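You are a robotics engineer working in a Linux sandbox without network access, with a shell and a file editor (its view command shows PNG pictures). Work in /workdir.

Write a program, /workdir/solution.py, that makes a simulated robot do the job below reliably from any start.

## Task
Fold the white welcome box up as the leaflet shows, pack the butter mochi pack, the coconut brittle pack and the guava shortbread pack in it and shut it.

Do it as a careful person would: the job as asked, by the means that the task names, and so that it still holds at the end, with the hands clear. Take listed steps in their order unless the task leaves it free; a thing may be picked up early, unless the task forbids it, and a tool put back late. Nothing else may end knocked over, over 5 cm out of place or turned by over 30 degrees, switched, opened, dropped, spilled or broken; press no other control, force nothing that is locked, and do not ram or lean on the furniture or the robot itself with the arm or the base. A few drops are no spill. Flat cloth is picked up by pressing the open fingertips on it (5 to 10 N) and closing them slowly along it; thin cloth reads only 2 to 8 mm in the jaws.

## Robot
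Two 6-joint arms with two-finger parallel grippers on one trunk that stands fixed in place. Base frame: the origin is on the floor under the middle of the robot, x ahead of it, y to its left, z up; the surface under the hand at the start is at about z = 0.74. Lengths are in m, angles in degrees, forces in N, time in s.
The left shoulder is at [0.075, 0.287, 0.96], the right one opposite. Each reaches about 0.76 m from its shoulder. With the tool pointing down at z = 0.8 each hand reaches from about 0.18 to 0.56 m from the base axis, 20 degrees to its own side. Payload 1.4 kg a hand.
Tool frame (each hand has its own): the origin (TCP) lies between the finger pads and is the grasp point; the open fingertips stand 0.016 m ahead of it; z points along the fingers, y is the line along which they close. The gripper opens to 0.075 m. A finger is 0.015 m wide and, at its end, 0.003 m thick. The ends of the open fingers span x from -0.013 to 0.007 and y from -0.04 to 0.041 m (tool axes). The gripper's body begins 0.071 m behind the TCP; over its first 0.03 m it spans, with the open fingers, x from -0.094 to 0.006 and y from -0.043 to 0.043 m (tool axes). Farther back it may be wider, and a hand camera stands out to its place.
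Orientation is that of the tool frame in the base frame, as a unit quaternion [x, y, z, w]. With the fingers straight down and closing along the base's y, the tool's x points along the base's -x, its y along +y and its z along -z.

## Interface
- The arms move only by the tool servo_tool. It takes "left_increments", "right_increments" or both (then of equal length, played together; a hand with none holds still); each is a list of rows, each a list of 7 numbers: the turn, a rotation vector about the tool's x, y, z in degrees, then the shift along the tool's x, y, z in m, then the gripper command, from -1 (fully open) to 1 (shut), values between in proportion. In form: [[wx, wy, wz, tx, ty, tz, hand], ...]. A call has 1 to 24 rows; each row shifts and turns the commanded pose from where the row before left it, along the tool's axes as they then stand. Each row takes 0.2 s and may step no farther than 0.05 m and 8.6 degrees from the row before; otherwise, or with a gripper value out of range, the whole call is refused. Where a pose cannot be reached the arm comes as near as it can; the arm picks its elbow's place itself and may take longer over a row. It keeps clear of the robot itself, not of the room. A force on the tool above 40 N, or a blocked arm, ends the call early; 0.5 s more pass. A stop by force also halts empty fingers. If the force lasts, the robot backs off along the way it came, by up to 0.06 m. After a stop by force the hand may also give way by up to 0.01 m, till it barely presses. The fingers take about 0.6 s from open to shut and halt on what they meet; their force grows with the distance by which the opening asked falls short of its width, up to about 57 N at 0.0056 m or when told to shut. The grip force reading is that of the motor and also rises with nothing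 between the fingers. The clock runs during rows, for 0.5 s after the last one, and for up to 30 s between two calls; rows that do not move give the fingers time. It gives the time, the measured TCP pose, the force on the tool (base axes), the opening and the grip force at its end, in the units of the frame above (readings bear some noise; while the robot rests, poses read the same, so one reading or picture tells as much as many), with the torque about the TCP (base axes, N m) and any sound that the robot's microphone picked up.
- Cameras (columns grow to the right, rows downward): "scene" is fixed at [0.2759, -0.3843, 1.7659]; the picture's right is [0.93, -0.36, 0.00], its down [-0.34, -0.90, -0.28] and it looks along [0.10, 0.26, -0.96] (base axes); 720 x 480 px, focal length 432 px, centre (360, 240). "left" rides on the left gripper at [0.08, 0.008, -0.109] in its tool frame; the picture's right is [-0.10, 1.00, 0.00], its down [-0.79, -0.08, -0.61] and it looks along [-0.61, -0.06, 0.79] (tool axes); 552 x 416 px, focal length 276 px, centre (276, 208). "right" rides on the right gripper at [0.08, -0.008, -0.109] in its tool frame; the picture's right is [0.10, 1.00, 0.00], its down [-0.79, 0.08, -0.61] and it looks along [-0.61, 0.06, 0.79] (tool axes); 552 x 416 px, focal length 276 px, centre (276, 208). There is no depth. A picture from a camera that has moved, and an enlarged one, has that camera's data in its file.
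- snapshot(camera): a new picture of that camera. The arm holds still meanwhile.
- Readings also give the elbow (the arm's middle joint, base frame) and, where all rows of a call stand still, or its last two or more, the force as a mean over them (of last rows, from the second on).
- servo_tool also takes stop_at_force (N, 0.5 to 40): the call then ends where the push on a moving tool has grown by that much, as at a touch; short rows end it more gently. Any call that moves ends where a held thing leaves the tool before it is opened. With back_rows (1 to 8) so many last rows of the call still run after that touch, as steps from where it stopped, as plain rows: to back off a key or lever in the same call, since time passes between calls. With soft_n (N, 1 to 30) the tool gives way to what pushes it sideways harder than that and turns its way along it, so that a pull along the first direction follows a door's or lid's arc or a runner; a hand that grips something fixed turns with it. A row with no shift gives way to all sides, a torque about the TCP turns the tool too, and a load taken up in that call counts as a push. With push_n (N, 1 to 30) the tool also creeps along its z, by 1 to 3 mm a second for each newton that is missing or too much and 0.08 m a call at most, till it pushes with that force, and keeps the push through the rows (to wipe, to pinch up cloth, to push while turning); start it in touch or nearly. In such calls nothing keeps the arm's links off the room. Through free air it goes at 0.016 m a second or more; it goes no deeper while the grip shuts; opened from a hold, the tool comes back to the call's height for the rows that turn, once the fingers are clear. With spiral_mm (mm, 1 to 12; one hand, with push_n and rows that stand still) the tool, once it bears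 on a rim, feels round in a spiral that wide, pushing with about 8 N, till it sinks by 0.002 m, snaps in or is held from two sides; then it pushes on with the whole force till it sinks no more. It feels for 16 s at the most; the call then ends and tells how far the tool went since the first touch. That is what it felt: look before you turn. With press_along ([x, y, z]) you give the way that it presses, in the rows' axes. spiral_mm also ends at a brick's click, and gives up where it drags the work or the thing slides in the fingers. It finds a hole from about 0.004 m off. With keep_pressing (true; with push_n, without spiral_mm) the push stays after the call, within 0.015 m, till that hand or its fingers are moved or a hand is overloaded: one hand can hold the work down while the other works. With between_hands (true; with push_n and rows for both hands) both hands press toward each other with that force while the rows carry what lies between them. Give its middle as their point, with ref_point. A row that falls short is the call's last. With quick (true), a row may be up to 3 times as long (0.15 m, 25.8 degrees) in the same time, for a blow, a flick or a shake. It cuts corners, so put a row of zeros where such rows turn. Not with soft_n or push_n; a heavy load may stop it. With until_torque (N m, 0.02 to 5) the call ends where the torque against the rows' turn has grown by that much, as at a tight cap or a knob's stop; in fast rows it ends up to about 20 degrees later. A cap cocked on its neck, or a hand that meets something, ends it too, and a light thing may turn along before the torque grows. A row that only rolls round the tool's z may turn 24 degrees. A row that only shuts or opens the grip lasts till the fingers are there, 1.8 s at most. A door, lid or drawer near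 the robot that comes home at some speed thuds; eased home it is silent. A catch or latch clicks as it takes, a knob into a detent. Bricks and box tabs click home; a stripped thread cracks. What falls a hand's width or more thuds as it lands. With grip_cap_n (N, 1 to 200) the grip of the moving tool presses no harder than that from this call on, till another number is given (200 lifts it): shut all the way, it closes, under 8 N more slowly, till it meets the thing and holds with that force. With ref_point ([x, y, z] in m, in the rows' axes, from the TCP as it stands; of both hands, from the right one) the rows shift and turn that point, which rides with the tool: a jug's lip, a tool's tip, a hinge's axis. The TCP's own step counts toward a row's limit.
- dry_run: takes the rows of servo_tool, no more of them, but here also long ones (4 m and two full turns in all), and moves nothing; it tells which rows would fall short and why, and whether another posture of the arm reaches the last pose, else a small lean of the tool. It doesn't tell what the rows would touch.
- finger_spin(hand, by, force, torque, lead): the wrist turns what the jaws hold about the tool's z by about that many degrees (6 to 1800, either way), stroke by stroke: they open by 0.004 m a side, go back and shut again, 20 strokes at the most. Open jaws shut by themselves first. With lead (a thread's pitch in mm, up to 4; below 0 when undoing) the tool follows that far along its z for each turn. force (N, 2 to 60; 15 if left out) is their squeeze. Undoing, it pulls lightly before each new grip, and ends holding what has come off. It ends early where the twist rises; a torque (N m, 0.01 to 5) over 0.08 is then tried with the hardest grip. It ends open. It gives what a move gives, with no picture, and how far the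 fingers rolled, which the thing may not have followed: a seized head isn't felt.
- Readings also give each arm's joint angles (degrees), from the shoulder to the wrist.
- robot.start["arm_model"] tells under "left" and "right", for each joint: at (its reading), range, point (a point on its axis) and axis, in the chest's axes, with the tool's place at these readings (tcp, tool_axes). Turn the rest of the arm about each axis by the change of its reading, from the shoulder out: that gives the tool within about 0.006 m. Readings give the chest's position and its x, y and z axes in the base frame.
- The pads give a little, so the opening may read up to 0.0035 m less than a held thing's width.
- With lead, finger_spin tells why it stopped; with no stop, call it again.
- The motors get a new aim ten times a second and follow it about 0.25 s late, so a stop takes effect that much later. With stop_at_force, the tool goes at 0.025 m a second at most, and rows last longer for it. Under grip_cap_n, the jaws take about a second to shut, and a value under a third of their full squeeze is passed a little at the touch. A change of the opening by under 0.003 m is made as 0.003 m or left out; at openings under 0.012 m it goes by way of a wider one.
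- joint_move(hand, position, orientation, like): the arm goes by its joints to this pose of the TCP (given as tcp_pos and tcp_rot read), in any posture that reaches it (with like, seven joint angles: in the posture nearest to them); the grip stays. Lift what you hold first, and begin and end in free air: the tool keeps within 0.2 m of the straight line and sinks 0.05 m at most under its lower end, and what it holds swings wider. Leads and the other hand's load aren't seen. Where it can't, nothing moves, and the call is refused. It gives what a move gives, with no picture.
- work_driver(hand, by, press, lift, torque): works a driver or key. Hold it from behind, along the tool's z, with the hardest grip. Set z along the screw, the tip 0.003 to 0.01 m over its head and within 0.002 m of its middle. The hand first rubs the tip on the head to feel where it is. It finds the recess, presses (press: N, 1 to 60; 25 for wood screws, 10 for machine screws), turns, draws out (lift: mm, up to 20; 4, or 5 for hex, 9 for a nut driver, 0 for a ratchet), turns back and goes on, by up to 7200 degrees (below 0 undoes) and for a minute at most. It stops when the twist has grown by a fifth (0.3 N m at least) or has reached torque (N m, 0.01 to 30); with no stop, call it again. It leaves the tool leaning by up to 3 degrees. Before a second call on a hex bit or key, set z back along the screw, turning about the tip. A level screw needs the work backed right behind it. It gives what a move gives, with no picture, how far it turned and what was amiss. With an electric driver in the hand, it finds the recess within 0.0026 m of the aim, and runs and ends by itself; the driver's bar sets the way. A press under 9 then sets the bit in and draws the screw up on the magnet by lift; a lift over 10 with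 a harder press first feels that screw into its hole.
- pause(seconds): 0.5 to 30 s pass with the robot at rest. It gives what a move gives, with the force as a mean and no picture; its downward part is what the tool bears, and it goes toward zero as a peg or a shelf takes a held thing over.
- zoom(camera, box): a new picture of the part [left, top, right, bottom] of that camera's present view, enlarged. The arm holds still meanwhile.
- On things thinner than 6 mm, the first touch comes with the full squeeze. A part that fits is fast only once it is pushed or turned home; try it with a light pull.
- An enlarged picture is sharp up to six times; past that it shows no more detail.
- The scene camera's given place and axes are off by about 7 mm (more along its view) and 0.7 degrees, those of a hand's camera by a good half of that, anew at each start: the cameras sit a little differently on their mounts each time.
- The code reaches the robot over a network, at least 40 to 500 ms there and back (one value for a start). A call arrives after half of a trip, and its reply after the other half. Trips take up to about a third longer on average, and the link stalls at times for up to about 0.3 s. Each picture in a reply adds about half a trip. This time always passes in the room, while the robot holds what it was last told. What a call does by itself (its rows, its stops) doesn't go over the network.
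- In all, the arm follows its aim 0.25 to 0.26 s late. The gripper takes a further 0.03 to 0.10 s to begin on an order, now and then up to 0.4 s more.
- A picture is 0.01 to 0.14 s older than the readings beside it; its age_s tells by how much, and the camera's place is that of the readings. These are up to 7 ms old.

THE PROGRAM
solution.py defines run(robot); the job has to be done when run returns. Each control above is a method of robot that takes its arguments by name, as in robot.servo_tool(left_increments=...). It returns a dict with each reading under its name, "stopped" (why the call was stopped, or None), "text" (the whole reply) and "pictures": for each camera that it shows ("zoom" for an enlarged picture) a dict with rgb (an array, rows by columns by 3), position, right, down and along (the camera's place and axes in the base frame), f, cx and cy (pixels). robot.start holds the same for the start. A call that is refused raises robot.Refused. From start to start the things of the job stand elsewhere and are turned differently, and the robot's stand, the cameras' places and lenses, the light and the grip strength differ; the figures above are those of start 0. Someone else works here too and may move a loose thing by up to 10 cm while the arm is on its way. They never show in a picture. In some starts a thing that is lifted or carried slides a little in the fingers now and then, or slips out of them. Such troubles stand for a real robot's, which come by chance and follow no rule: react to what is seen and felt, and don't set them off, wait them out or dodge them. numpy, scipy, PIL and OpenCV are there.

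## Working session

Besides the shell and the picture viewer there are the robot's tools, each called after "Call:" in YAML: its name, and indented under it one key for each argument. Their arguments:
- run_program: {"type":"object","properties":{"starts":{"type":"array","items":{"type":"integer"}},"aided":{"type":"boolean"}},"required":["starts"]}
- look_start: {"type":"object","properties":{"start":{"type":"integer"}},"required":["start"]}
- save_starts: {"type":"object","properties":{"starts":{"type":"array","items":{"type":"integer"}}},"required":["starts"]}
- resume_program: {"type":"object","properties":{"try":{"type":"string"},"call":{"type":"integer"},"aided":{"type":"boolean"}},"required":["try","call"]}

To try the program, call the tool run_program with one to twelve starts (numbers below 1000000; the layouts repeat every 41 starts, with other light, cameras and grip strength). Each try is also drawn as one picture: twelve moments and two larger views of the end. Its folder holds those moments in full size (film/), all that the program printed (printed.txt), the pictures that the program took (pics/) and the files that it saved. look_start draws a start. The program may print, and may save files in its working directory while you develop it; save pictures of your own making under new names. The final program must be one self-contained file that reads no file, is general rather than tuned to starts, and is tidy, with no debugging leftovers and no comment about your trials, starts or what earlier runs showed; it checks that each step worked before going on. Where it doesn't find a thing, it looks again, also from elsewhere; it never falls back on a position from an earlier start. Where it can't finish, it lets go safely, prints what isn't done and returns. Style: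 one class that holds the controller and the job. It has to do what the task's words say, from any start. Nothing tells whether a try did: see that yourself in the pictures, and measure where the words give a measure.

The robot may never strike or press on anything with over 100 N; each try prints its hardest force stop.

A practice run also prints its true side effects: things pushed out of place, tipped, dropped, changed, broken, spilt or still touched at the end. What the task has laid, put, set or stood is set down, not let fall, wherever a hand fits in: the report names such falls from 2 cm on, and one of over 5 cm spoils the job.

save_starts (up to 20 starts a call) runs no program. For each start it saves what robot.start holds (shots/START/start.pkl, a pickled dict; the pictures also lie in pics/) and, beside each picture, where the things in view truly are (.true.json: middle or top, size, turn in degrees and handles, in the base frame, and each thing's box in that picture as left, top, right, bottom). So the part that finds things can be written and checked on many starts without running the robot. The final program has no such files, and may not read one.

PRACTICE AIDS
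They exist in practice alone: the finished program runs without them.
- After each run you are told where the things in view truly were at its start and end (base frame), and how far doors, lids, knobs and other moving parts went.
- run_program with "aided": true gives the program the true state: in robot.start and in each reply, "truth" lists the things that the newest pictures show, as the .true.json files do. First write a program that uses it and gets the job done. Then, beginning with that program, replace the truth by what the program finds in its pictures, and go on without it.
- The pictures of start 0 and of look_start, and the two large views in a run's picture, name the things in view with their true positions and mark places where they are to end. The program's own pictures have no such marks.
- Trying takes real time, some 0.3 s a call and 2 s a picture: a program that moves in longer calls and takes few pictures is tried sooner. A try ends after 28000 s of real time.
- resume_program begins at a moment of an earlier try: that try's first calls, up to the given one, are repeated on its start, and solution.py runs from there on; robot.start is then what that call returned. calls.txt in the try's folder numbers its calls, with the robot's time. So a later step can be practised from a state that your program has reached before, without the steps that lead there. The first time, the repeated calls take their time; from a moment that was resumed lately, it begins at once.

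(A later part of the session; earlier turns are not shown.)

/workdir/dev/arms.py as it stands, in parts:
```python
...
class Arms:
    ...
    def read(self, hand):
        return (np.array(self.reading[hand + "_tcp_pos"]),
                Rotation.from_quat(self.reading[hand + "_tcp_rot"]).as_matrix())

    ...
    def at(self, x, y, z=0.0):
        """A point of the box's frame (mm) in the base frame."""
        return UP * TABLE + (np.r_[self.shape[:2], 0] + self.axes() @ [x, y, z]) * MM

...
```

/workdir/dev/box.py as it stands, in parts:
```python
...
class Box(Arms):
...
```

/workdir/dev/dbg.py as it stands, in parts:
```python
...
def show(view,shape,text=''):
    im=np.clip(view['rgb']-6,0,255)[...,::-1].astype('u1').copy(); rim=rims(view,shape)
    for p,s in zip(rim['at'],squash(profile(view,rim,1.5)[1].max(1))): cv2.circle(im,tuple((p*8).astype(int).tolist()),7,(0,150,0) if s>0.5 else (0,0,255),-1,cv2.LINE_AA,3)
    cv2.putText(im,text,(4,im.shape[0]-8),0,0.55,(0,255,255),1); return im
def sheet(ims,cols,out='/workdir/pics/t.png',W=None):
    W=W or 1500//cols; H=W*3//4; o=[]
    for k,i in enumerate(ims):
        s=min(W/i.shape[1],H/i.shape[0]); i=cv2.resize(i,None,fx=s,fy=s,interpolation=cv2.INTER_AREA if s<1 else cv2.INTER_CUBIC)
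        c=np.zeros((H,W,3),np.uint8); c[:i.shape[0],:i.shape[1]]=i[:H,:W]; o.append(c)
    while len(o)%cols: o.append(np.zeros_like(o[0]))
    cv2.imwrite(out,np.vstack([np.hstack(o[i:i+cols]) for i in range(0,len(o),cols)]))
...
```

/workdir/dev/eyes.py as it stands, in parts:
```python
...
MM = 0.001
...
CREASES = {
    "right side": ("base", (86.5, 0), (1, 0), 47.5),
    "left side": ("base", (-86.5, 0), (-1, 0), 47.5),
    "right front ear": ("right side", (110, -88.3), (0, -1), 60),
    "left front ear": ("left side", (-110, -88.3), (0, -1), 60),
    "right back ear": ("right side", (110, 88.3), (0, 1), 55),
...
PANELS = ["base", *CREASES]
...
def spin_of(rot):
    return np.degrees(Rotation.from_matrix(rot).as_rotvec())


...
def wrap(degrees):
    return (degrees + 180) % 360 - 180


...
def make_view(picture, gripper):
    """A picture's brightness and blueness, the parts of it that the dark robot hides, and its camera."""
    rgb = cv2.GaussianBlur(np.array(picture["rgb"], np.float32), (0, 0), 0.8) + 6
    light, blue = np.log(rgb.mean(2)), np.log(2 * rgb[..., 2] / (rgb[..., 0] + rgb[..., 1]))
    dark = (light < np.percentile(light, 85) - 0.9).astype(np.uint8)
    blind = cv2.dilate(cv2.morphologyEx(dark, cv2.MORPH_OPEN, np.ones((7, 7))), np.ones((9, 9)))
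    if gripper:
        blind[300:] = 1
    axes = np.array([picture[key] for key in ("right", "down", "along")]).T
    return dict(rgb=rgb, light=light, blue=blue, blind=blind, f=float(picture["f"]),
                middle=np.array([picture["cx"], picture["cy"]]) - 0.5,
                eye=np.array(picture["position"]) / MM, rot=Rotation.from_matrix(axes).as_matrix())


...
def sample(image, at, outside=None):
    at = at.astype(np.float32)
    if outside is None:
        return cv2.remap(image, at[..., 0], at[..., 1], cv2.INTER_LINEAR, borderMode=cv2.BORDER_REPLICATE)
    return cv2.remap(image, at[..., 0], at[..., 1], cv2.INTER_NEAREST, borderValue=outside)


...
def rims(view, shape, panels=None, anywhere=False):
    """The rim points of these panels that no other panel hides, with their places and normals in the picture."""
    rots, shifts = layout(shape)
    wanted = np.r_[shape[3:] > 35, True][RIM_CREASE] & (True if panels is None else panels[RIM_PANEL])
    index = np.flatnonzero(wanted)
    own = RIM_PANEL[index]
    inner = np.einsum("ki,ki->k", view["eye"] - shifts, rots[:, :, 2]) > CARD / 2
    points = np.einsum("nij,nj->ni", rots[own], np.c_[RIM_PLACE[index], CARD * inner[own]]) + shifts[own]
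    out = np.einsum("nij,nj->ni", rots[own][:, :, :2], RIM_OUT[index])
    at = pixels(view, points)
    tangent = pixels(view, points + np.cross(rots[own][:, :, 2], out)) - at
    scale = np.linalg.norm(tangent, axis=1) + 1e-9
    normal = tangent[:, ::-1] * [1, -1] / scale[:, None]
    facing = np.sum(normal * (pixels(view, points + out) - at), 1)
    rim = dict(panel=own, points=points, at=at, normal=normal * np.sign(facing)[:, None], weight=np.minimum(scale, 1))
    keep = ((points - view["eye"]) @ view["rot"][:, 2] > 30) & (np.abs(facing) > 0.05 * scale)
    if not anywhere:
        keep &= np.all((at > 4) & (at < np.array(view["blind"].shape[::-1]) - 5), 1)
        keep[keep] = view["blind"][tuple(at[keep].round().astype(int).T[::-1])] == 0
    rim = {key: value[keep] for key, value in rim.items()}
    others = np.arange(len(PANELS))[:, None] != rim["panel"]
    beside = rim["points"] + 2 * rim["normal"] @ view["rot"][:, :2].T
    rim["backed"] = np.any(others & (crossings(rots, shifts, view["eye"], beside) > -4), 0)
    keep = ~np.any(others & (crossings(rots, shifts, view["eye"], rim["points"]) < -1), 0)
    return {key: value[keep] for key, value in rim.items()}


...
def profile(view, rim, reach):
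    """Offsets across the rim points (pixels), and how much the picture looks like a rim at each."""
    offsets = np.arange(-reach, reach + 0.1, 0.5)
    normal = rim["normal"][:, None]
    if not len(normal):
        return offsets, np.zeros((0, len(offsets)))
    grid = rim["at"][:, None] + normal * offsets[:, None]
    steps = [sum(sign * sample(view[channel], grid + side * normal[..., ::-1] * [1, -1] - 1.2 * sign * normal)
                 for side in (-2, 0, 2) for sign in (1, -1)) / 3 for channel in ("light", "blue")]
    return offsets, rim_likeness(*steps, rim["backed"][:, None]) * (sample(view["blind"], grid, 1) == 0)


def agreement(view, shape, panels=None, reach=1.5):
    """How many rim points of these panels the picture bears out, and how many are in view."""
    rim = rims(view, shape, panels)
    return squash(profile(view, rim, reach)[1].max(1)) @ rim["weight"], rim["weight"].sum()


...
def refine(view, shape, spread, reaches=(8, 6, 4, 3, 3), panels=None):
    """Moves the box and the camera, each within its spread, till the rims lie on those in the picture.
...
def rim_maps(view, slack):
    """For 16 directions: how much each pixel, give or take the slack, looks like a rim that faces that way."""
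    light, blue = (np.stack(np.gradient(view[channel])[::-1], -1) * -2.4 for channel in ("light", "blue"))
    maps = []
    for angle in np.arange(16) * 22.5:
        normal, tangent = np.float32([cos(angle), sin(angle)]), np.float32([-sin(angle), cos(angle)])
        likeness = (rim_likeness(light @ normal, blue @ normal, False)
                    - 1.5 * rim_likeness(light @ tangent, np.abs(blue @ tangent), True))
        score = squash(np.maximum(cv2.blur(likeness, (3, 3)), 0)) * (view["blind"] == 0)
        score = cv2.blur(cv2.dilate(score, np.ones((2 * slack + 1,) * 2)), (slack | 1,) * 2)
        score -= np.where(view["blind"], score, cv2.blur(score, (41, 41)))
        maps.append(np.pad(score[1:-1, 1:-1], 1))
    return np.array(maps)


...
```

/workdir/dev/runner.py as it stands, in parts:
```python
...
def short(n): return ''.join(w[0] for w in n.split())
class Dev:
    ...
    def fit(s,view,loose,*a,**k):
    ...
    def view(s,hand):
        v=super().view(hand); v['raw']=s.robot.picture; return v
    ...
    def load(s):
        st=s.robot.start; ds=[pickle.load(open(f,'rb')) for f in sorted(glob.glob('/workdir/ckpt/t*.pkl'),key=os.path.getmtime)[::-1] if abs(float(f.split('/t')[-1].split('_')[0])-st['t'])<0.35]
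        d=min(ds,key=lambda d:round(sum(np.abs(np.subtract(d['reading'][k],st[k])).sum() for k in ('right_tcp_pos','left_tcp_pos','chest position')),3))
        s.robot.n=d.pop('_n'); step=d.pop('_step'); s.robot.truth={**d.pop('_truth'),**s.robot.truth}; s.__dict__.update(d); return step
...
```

Call:
resume_program:
  try: "078_start5"
  call: 39
  aided: true

```text
start 5: the program ran to its end; ended at 496 s after 345 calls; force stops 4, the hardest at 42 N; side effects: none; picture: runs/081_start5/film.png
truly, at the start (base frame, m): white welcome box middle [0.519, -0.19, 0.741], turned 170.0 degrees; butter mochi pack middle [0.431, 0.134, 0.751], turned 91.0 degrees; white welcome box inside top [0.519, -0.191, 0.743], turned 170.0 degrees; coconut brittle pack middle [0.577, 0.183, 0.749], turned -99.0 degrees; guava shortbread pack middle [0.583, 0.083, 0.75], turned -98.0 degrees; white welcome box right side middle [0.41, -0.171, 0.741], turned to 0.0 degrees (shut 90.0, open 0.0); white welcome box right front ear middle [0.43, -0.056, 0.741], turned to -0.0 degrees (shut 90.0, open 0.0); white welcome box inner wall middle [0.547, -0.022, 0.741], turned to 0.0 degrees (shut 90.0, open 0.0); white welcome box right back ear middle [0.391, -0.285, 0.741], turned to 0.0 degrees (shut 90.0, open 0.0); white welcome box wall top middle [0.543, -0.049, 0.741], turned to -0.0 degrees (shut 90.0, open 0.0); white welcome box front wall middle [0.538, -0.076, 0.741], turned to -0.0 degrees (shut 90.0, open 0.0); white welcome box back wall middle [0.5, -0.304, 0.741], turned to -0.0 degrees (shut 90.0, open 0.0); white welcome box right lid wing middle [0.382, -0.399, 0.741], turned to 0.0 degrees (shut 90.0, open 0.0); white welcome box left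 front ear middle [0.648, -0.092, 0.741], turned to -0.0 degrees (shut 90.0, open 0.0)
truly, at the end (base frame, m): white welcome box middle [0.414, -0.208, 0.742], turned -179.0 degrees; butter mochi pack middle [0.431, 0.134, 0.751], turned 91.0 degrees; white welcome box inside top [0.414, -0.209, 0.743], turned -179.0 degrees; coconut brittle pack middle [0.577, 0.183, 0.749], turned -99.0 degrees; guava shortbread pack middle [0.583, 0.083, 0.75], turned -98.0 degrees; white welcome box left side middle [0.503, -0.206, 0.766], turned to 83.7 degrees (shut 90.0, open 0.0); white welcome box left back ear middle [0.508, -0.321, 0.765], turned to -5.0 degrees (shut 90.0, open 0.0); white welcome box left front ear middle [0.504, -0.089, 0.765], turned to -4.8 degrees (shut 90.0, open 0.0); white welcome box back wall middle [0.416, -0.323, 0.742], turned to -0.0 degrees (shut 90.0, open 0.0); white welcome box front wall middle [0.412, -0.092, 0.742], turned to 0.2 degrees (shut 90.0, open 0.0); white welcome box wall top middle [0.412, -0.064, 0.742], turned to -0.0 degrees (shut 90.0, open 0.0); white welcome box inner wall middle [0.412, -0.038, 0.742], turned to -0.0 degrees (shut 90.0, open 0.0); white welcome box right side middle [0.304, -0.209, 0.747], turned to 12.7 degrees (shut 90.0, open 0.0); white welcome box right back ear middle [0.306, -0.325, 0.747], turned to 1.0 degrees (shut 90.0, open 0.0); white welcome box right front ear middle [0.303, -0.092, 0.747], turned to 0.5 degrees (shut 90.0, open 0.0); white welcome box left lid wing middle [0.519, -0.435, 0.742], turned to 0.0 degrees (shut 90.0, open 0.0)
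truly, parts that move: white welcome box right side turns from 90 (shut) to 0 (open) degrees: 0 at the start, -0.1 to 57.8 on the way, 12.7 at the end; white welcome box right front ear turns from 90 (shut) to 0 (open) degrees: -0 at the start, -0 to 0.7 on the way, 0.5 at the end; white welcome box inner wall turns from 90 (shut) to 0 (open) degrees: 0 at the start, 0 to 0 on the way, -0 at the end; white welcome box right back ear turns from 90 (shut) to 0 (open) degrees: 0 at the start, 0 to 1.3 on the way, 1 at the end; white welcome box wall top turns from 90 (shut) to 0 (open) degrees: -0 at the start, -0 to -0 on the way, -0 at the end; white welcome box front wall turns from 90 (shut) to 0 (open) degrees: -0 at the start, -0 to 0.5 on the way, 0.2 at the end; white welcome box back wall turns from 90 (shut) to 0 (open) degrees: -0 at the start, -0 to 0.8 on the way, -0 at the end; white welcome box right lid wing turns from 90 (shut) to 0 (open) degrees: 0 at the start, 0 to 0.7 on the way, 0.7 at the end
.1);   right side (0, -1) ease 4.6 up 5.5 [5.5 0.2 3.7];  >>178 stopped in row 1 (right hand): the force on the tool passed its limit at 42 N 
-3:10/w59/F14 -3:10/w59/F30 -3:10/w48/F29 -3:10/w45/F27 -3:11/w45/F28 32:46/w44/F32    expect 46; 99:46/w44/F32 32:18/w52/F32 32:18/w63/F28 32:18/w74/F30   Lr 0.41 (-68,83,-1.8) rs=18+18;
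== near [191] t276 [0.467, -0.191] 176.0  rs=18
  Lr 0.86 (-6,2,0.3);  Lr 0.84 (-7,2,0.4) rs=15+8;  Lr 0.86 (-6,2,0.3);  Lr 0.85 (-6,-0,0.2) rs=13+10;  Lr 0.86 (-6,1,0.4);  Lr 0.84 (-6,-0,0.2) rs=13+10;  Lr 0.90 (-3,2,0.6);   left side (0, -1) ease 4.1 up 0.5 [ 0.8  0.6 -0.8]; -3:0/w58/F31<-3,-2,0> -3:0/w58/F32 -3:0/w51/F30 -3:1/w51/F29 32:36/w43/F23    expect 50; 99:36/w43/F23 32:16/w52/F25 32:15/w63/F28 32:14/w73/F26   Lr 0.62 (-1,-1,0.2) ls=14-8;
  Lr 0.90 (-3,1,0.3);   left side (0, 1) ease 4.2 up -0.5 [ 0.6  0.  -1.6]; 0:14/w75/F33<-6,-1,1> 0:14/w74/F32 0:14/w69/F32 0:15/w69/F31 44:80/w52/F20    expect 55; 44:60/w43/F20<-22,-1,0> 44:64/w37/F27 44:66/w35/F28 44:70/w28/F35  >>279 stopped in row 2 (right hand): the force on the tool passed its limit at 41 N 
44:38/w31/F2<-3,-1,1> 44:38/w0/F33 99:38/w0/F32  >>282 stopped in row 2 (right hand): the force on the tool passed its limit at 40 N 
44:38/w24/F6<2,-4,-1>  >>283 stopped in row 4 (right hand): the force on the tool passed its limit at 40 N 
44:38/w49/F4<0,-2,1> 44:38/w73/F36   Lr 0.56 (-4,1,0.1) ls=38-1;
  Lr 0.76 (-5,-1,0.4);   left side (0, 1) ease 4.3 up -1.0 [-1.1  0.5 -2.1]; 0:36/w75/F35<-4,-1,0> 0:36/w74/F33 8:57/w63/F35 17:73/w57/F31 27:87/w52/F27 36:100/w46/F20 44:118/w35/F19<-2,-1,0> 44:133/w22/F23 44:140/w13/F21 44:143/w10/F24<-2,0,0> 44:140/w2/F20 99:140/w2/F22 44:128/w25/F22 44:96/w49/F28 44:81/w73/F26   Lr 0.74 (34,7,0.2) ls=81+82;
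  Lr 0.90 (-5,-1,0.6);   left side (0, 1) ease 4.4 up -0.9 [-0.3 -0.5 -2. ]; 0:81/w75/F33<-5,-3,1> 0:81/w75/F32 5:81/w74/F32 12:81/w74/F30 18:85/w74/F30 24:97/w66/F27 28:110/w58/F22 31:124/w47/F24 29:139/w38/F22 20:143/w30/F23<-4,-1,1> 0:126/w25/F27<-2,-1,1> 99:123/w26/F27 0:83/w41/F27 0:82/w58/F28 0:82/w74/F28   Lr 0.82 (-5,-1,0.2) ls=82-2;
  Lr 0.86 (-5,1,0.6);   left side (0, 1) ease 4.4 up -0.5 [-0.  -0.6 -1.6]; 0:82/w74/F33<-2,0,0> 0:82/w74/F30 5:82/w74/F31 12:82/w74/F29 18:86/w74/F29 24:98/w66/F26 28:109/w59/F23 31:125/w47/F22 29:140/w37/F23 20:145/w30/F22 0:132/w25/F28 99:132/w25/F28 0:84/w42/F30 0:84/w58/F28 0:84/w74/F28   Lr 0.78 (-4,0,0.3) ls=84-3 lbe=-5+5;
== far [384] t496 [0.414, -0.208] -179.0  lbe=-5 lfe=-5 ls=84 rs=13
```

```bash
cd /workdir; head -c 2600 runs/081_start5/printed.txt
```

```text
  Lr 0.89 (-4,1,1.0);0:0/w75/F27<0,0,0>   Lr 0.83 (-3,3,1.6);  Lr 0.87 (-5,1,1.2);   right side (0, -1) ease 4.5 up 2.0 [-0.5 -0.1  0.7]; -3:0/w59/F22 -3:0/w59/F25 -3:0/w51/F25 -3:0/w51/F27 32:36/w44/F25    expect 51; 99:36/w44/F25 32:15/w53/F25 32:14/w63/F24 32:14/w74/F25   Lr 0.50 (-5,1,0.1) rs=14+9;
  Lr 0.87 (-5,1,0.2);   right side (0, -1) ease 4.6 up 1.7 [ 0.1 -0.1  0.6]; 0:14/w75/F25 0:14/w75/F25 0:14/w68/F25 0:15/w68/F26 32:58/w54/F27<2,0,0>    expect 60; 32:48/w44/F25<11,-2,-1> 32:51/w40/F26 32:52/w39/F27 32:53/w39/F28 32:54/w39/F30  >>100 stopped in row 1 (right hand): the arm was blocked (hand on something outside)
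32:27/w28/F2<-3,-1,0> 99:27/w0/F2 32:27/w23/F29 32:27/w48/F32 32:27/w73/F33   Lr 0.43 (-39,33,11.4) rs=27+73;
  Lr 0.86 (-5,1,0.9);   right side (0, -1) ease 4.5 up 4.6 [2.9 0.  2.8]; 0:3/w74/F36<4,-1,1> 0:3/w74/F32 0:-0/w66/F30 0:0/w58/F30 0:-0/w48/F28 0:-0/w38/F29 0:2/w30/F29 0:2/w21/F31 32:10/w18/F19    expect 28; 32:10/w12/F20 32:10/w9/F21 32:10/w11/F22 32:10/w9/F23 32:10/w0/F23 32:10/w0/F23 99:10/w0/F23 32:10/w23/F25 32:10/w49/F26 32:10/w73/F28   Lr 0.40 (-47,28,9.0) rs=10+99;
  Lr 0.87 (-6,1,0.2);   right side (0, -1) ease 4.5 up 5.2 [4.9 0.5 3.7]; 0:3/w74/F35 0:3/w74/F32 0:1/w64/F28 0:-0/w54/F30 0:0/w45/F29 0:-0/w36/F29 0:0/w27/F30 0:2/w18/F31 32:10/w13/F20    expect 23; 32:10/w8/F23 32:10/w4/F22 32:10/w0/F23 32:10/w0/F23<2,0,0> 32:10/w0/F22 32:10/w0/F24 99:10/w0/F24 32:10/w23/F25 32:10/w49/F27 32:10/w73/F26   Lr 0.20 (-6,0,-1.0) rs=10-1;
  Lr 0.86 (-6,1,0.1);   right side (0, -1) ease 4.6 up 5.5 [5.5 0.2 3.7];  >>178 stopped in row 1 (right hand): the force on the tool passed its limit at 42 N 
-3:10/w59/F14 -3:10/w59/F30 -3:10/w48/F29 -3:10/w45/F27 -3:11/w45/F28 32:46/w44/F32    expect 46; 99:46/w44/F32 32:18/w52/F32 32:18/w63/F28 32:18/w74/F30   Lr 0.41 (-68,83,-1.8) rs=18+18;
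== near [191] t276 [0.467, -0.191] 176.0  rs=18
  Lr 0.86 (-6,2,0.3);  Lr 0.84 (-7,2,0.4) rs=15+8;  Lr 0.86 (-6,2,0.3);  Lr 0.85 (-6,-0,0.2) rs=13+10;  Lr 0.86 (-6,1,0.4);  Lr 0.84 (-6,-0,0.2) rs=13+10;  Lr 0.90 (-3,2,0.6);   left side (0, -1) ease 4.1 up 0.5 [ 0.8  0.6 -0.8]; -3:0/w58/F31<-3,-2,0> -3:0/w58/F32 -3:0/w51/F30 -3:1/w51/F29 32:36/w43/F23    expect 50; 99:36/w43/F23 32:16/w52/F25 32:15/w63/F28 32:14/w73/F26   Lr 0.62 (-1,-1,0.2) ls=14-8;
  Lr 0.90 (-3,1,0.3);   left side (0, 1) ease 4.2 up -0.5 [ 0.6  0.  -1.6]; 0:14/w75/F33<-6,-1,1> 0:14/w74/F32 0:14/w69/F32 0:15/w69/F31 44:80/w52/F20    expect 55; 44:60/w43/F20<-22,-1,0> 44:64/w37/F27 44:66/w35/F28 44:70/w28/F35  >>279 stopped in row 2 (right hand): the force on the tool passed its limi
```

View /workdir/runs/081_start5/film.png

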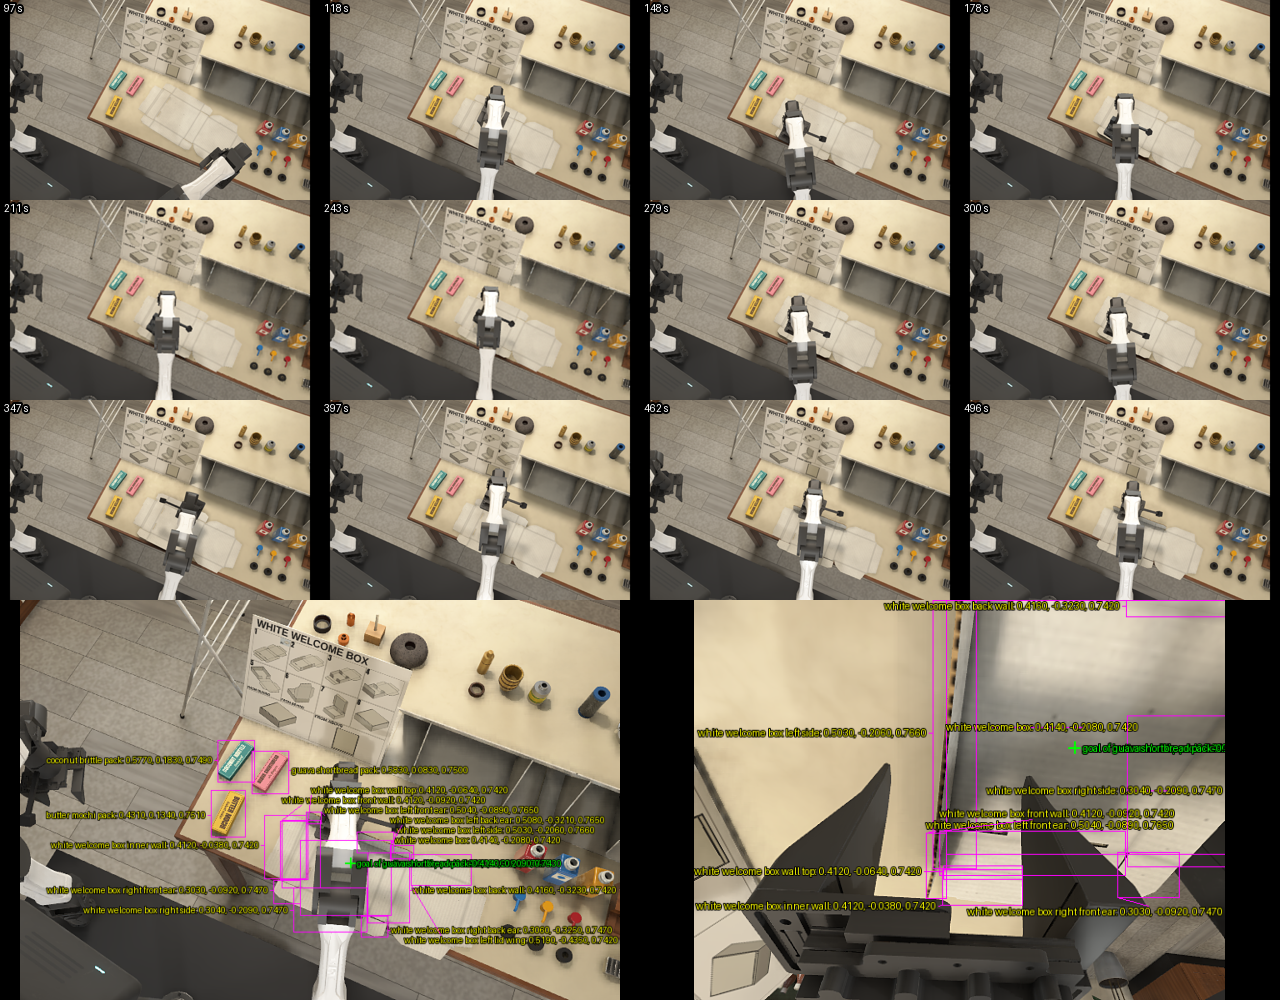

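```bash
cd /workdir; cat >> dev/dbg.py <<'EOF'
def loadlook(f):
    d=pickle.load(open(f,'rb')); v=d['view']
    w=make_view(dict(rgb=d['rgb'],right=v['rot'][:,0],down=v['rot'][:,1],along=v['rot'][:,2],position=v['eye']*MM,f=v['f'],cx=0,cy=0),'hand' in v)
    d['view']={**w,**v}; return d
EOF
cat > dev/t_look.py <<'EOF'
import sys,glob; sys.path.insert(0,'/workdir/dev')
from dbg import *
fs=sorted(glob.glob('/workdir/runs/%s*/look*.pkl'%sys.argv[1])); print([f[-8:-4] for f in fs]); ims=[]
for k in sys.argv[2:]:
    d=loadlook([f for f in fs if int(f[-8:-4])==int(k)][0]); sh=d['true'].copy(); sh[:3]=d['found'][:3]
    sh,seen,_=refine(d['view'],sh,np.r_[10,10,4,[.01]*14])
    ims.append(show(seen,sh,'%s %s'%(k,' '.join('%.0f'%a for a in sh[3:] if abs(a)>3))))
sheet(ims,3 if len(ims)>4 else 2)
EOF
python dev/t_look.py 081 2>&1 | head -1
```

```text
['0042', '0058', '0061', '0079', '0082', '0107', '0110', '0139', '0142', '0169', '0172', '0190', '0194', '0200', '0203', '0209', '0212', '0218', '0222', '0249', '0253', '0287', '0290', '0318', '0321', '0351', '0354', '0383']
```

```bash
cd /workdir; python dev/t_look.py 081 82 110 200 203 290 321 >/dev/null
```

```text
(no output)
```

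View /workdir/pics/t.png

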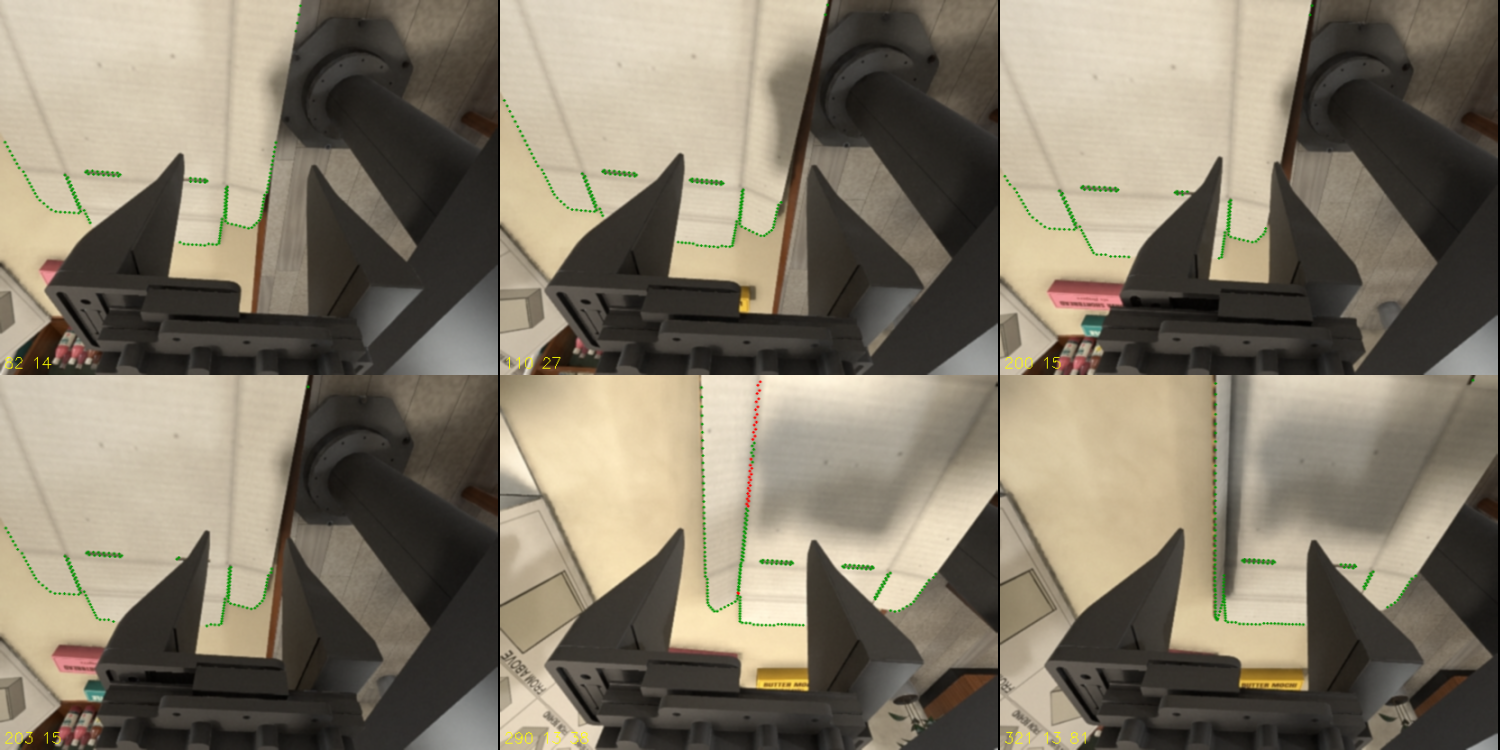

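```bash
cd /workdir; python - <<'EOF'
s=open('/workdir/dev/eyes.py').read()
s=s.replace("""    blind = cv2.dilate(cv2.morphologyEx(dark, cv2.MORPH_OPEN, np.ones((7, 7))), np.ones((9, 9)))
""","""    blind = cv2.dilate(cv2.morphologyEx(dark, cv2.MORPH_OPEN, np.ones((7, 7))), np.ones((3, 3)))
""")
s=s.replace("""        keep &= np.all((at > 4) & (at < np.array(view["blind"].shape[::-1]) - 5), 1)
        keep[keep] = view["blind"][tuple(at[keep].round().astype(int).T[::-1])] == 0
""","""        keep &= np.all((at > 4) & (at < np.array(view["blind"].shape[::-1]) - 5), 1)
        keep[keep] = view["blind"][tuple((at - 4 * rim["normal"])[keep].round().astype(int).T[::-1])] == 0
""")
s=s.replace("""(sample(view["blind"], grid, 1) == 0)""","""(sample(view["blind"], grid - 4 * normal, 1) == 0)""")
s=s.replace("""    maps = []
    for angle in np.arange(16)""","""    maps, blind = [], cv2.dilate(view["blind"], np.ones((7, 7)))
    for angle in np.arange(16)""")
s=s.replace("""* (view["blind"] == 0)
        score = cv2.blur""","""* (blind == 0)
        score = cv2.blur""").replace("""score -= np.where(view["blind"], score,""","""score -= np.where(blind, score,""")
open('/workdir/dev/eyes.py','w').write(s)
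EOF
cat > dev/t_fit.py <<'EOF'
import sys,glob; sys.path.insert(0,'/workdir/dev')
from dbg import *
from box import *
from runner import short
def test(f,loose=None,jump=(0,0,0)):
    d=loadlook(f); j=Box.__new__(Box); j.shape=d['prior'].copy(); j.shape[:3]+=jump; t=time.time()
    loose=d['loose'] if loose is None else loose
    shape,share=j.fit(d['view'],loose)[:2]; e=shape-d['true']; e[2]=wrap(e[2])
    print(f.split('/')[-2][:3],f[-8:-4],d['view'].get('hand','s')[0],'%.2f (%.0f,%.0f,%.1f)'%(share,*e[:3]),*['%s=%.0f%+.0f'%(short(n),d['true'][3+k],e[3+k]) for k,n in enumerate(CREASES) if abs(e[3+k])>5 or n in loose],end=' | ')
    return d,shape
if __name__=='__main__':
    for f in sorted(glob.glob('/workdir/runs/%s*/look*.pkl'%sys.argv[1])):
        n=int(f[-8:-4])
        if n in (79,107,139,169,190,249,287,318,351,383): continue
        test(f,('right side',) if n<220 else ('left side',))
EOF
python dev/t_fit.py 081
```

```text
081 0042 r 0.89 (-4,1,1.0) rs=0+7 | 081 0058 r 0.86 (-6,3,1.4) rs=0+0 | 081 0061 r 0.84 (-5,1,1.1) rs=0+0 | 081 0082 r 0.84 (-5,1,0.2) rs=14-5 | 081 0110 r 0.84 (-4,1,1.0) rs=27-5 | 081 0142 r 0.85 (-5,1,0.3) rs=10-0 | 081 0172 r 0.84 (-5,0,0.4) rs=10-6 | 081 0194 r 0.84 (-6,1,0.6) rs=18-6 | 081 0200 r 0.85 (-7,2,0.2) rs=15+11 | 081 0203 r 0.84 (-6,1,0.7) rs=15-1 | 081 0209 r 0.85 (-6,-1,0.4) rs=13+5 | 081 0212 r 0.84 (-5,0,0.6) rs=13-3 | 081 0218 r 0.85 (-6,-0,0.2) rs=13+10 | 081 0222 r 0.85 (-3,2,0.6) ls=0-0 | 081 0253 r 0.89 (-4,0,0.3) ls=14-10 | 081 0290 r 0.80 (-5,-1,0.4) ls=38-1 | 081 0321 r 0.89 (-5,-1,0.7) ls=81-45 | 081 0354 r 0.89 (-5,0,0.6) ls=82-47 | 
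```

```bash
cd /workdir; python - <<'EOF'
import sys; sys.path.insert(0,'dev')
from dbg import *
a=pickle.load(open('runs/081_start5/look0321.pkl','rb'))['rgb'][...,::-1]; b=pickle.load(open('runs/081_start5/look0290.pkl','rb'))['rgb'][...,::-1]; c=pickle.load(open('runs/081_start5/look0318.pkl','rb'))['rgb'][...,::-1]
def blue(i):
    f=cv2.GaussianBlur(i.astype('f4'),(0,0),.8)+6; b=np.log(2*f[...,0]/(f[...,1]+f[...,2])); return cv2.cvtColor(np.clip((b+0.4)*600,0,255).astype('u1'),cv2.COLOR_GRAY2BGR)
top=np.hstack([cv2.resize(x[100:290,180:330],None,fx=2.5,fy=2.5,interpolation=cv2.INTER_CUBIC) for x in (a,blue(a),b,blue(b))])
bot=np.hstack([c,blue(c)]); bot=np.pad(bot,((0,0),(0,top.shape[1]-bot.shape[1]),(0,0)))
cv2.imwrite('pics/t.png',np.vstack([top,bot[:330]]))
EOF
```

```text
(no output)
```

View /workdir/pics/t.png

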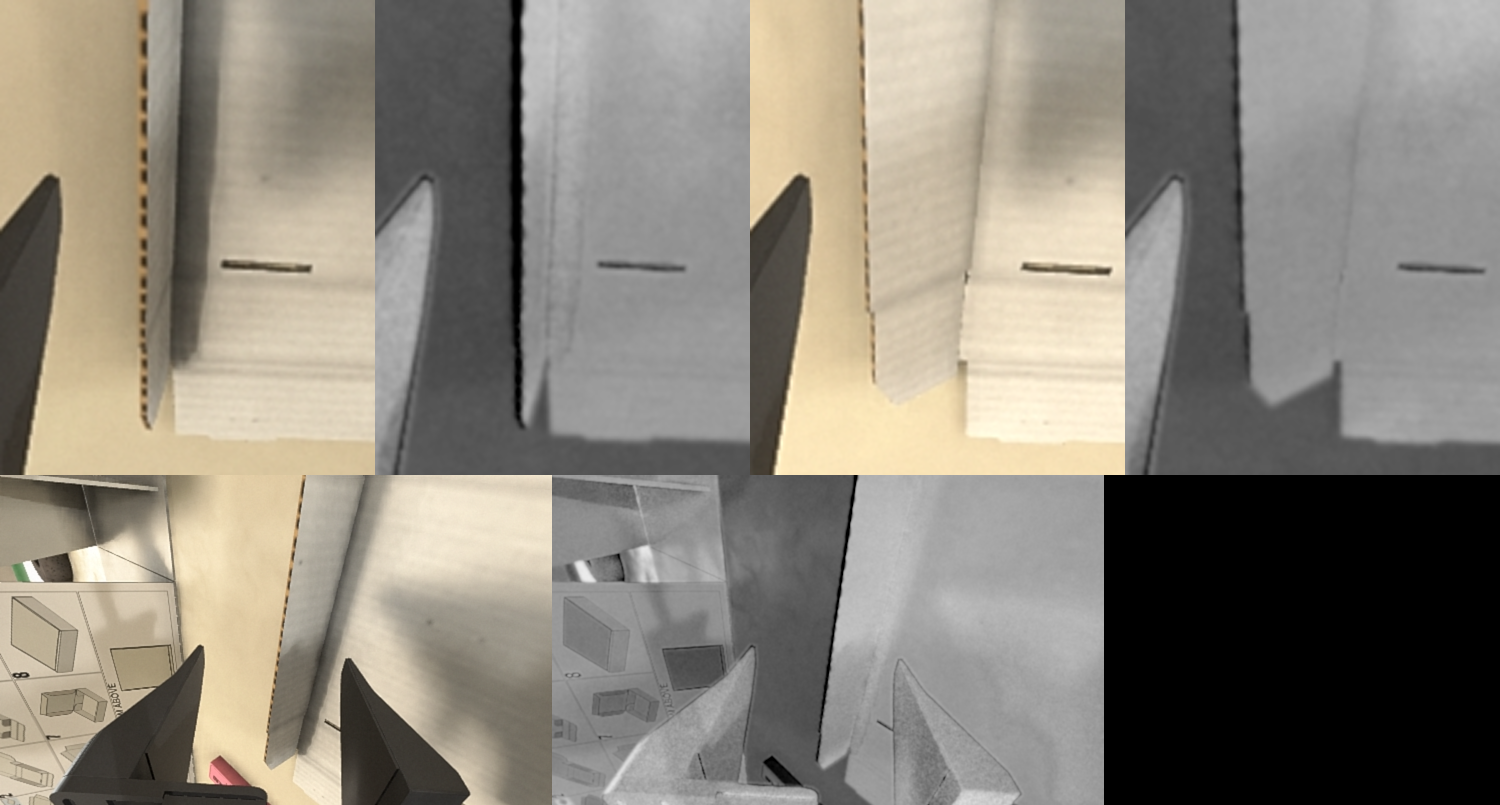

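```bash
cd /workdir; python - <<'EOF'
import sys; sys.path.insert(0,'dev')
from dbg import *
for n,name in ((321,'left side'),(253,'left side'),(200,'right side')):
    d=loadlook('runs/081_start5/look%04d.pkl'%n); sh=d['true'].copy(); sh[:3]=d['found'][:3]; k=2+PANELS.index(name)
    sh,seen,_=refine(d['view'],sh,np.r_[10,10,4,[.01]*14]); print(n,sh[k],seen['eye']-d['view']['eye'],spin_of(seen['rot']@d['view']['rot'].T))
    for sh[k] in range(0,100,4):
        g,t=agreement(seen,sh,None,2.5); print('%d:%.0f/%.0f'%(sh[k],g,t),end=' ')
    print()
EOF
```

```text
321 81.29997795561117 [-0.5  0.2 -0.6] [-0.1 -0.3 -0. ]
0:111/150 4:110/148 8:110/148 12:110/148 16:110/148 20:111/148 24:112/148 28:113/149 32:114/151 36:173/211 40:172/211 44:164/205 48:141/185 52:130/178 56:119/166 60:104/149 64:104/149 68:105/148 72:105/148 76:118/148 80:143/148 84:142/148 88:113/141 92:114/128 96:147/171 
253 14.29998805186521 [-0.4  0.1 -0.5] [-0.  -0.2 -0. ]
0:141/148 4:141/148 8:141/148 12:141/148 16:141/148 20:141/148 24:140/148 28:136/148 32:114/149 36:130/214 40:126/213 44:114/188 48:111/181 52:107/174 56:98/155 60:94/141 64:94/141 68:94/141 72:95/141 76:95/141 80:98/141 84:107/122 88:100/129 92:112/171 96:104/168 
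200 14.700003359340167 [ 0.1  0.3 -0.8] [-0.2  0.1 -0. ]
0:129/140 4:129/138 8:130/138 12:130/138 16:129/138 20:131/139 24:131/139 28:132/142 32:131/143 36:127/210 40:126/209 44:117/194 48:105/176 52:98/167 56:90/151 60:85/136 64:85/136 68:84/136 72:84/136 76:85/136 80:85/136 84:89/135 88:98/119 92:76/84 96:99/165 
```

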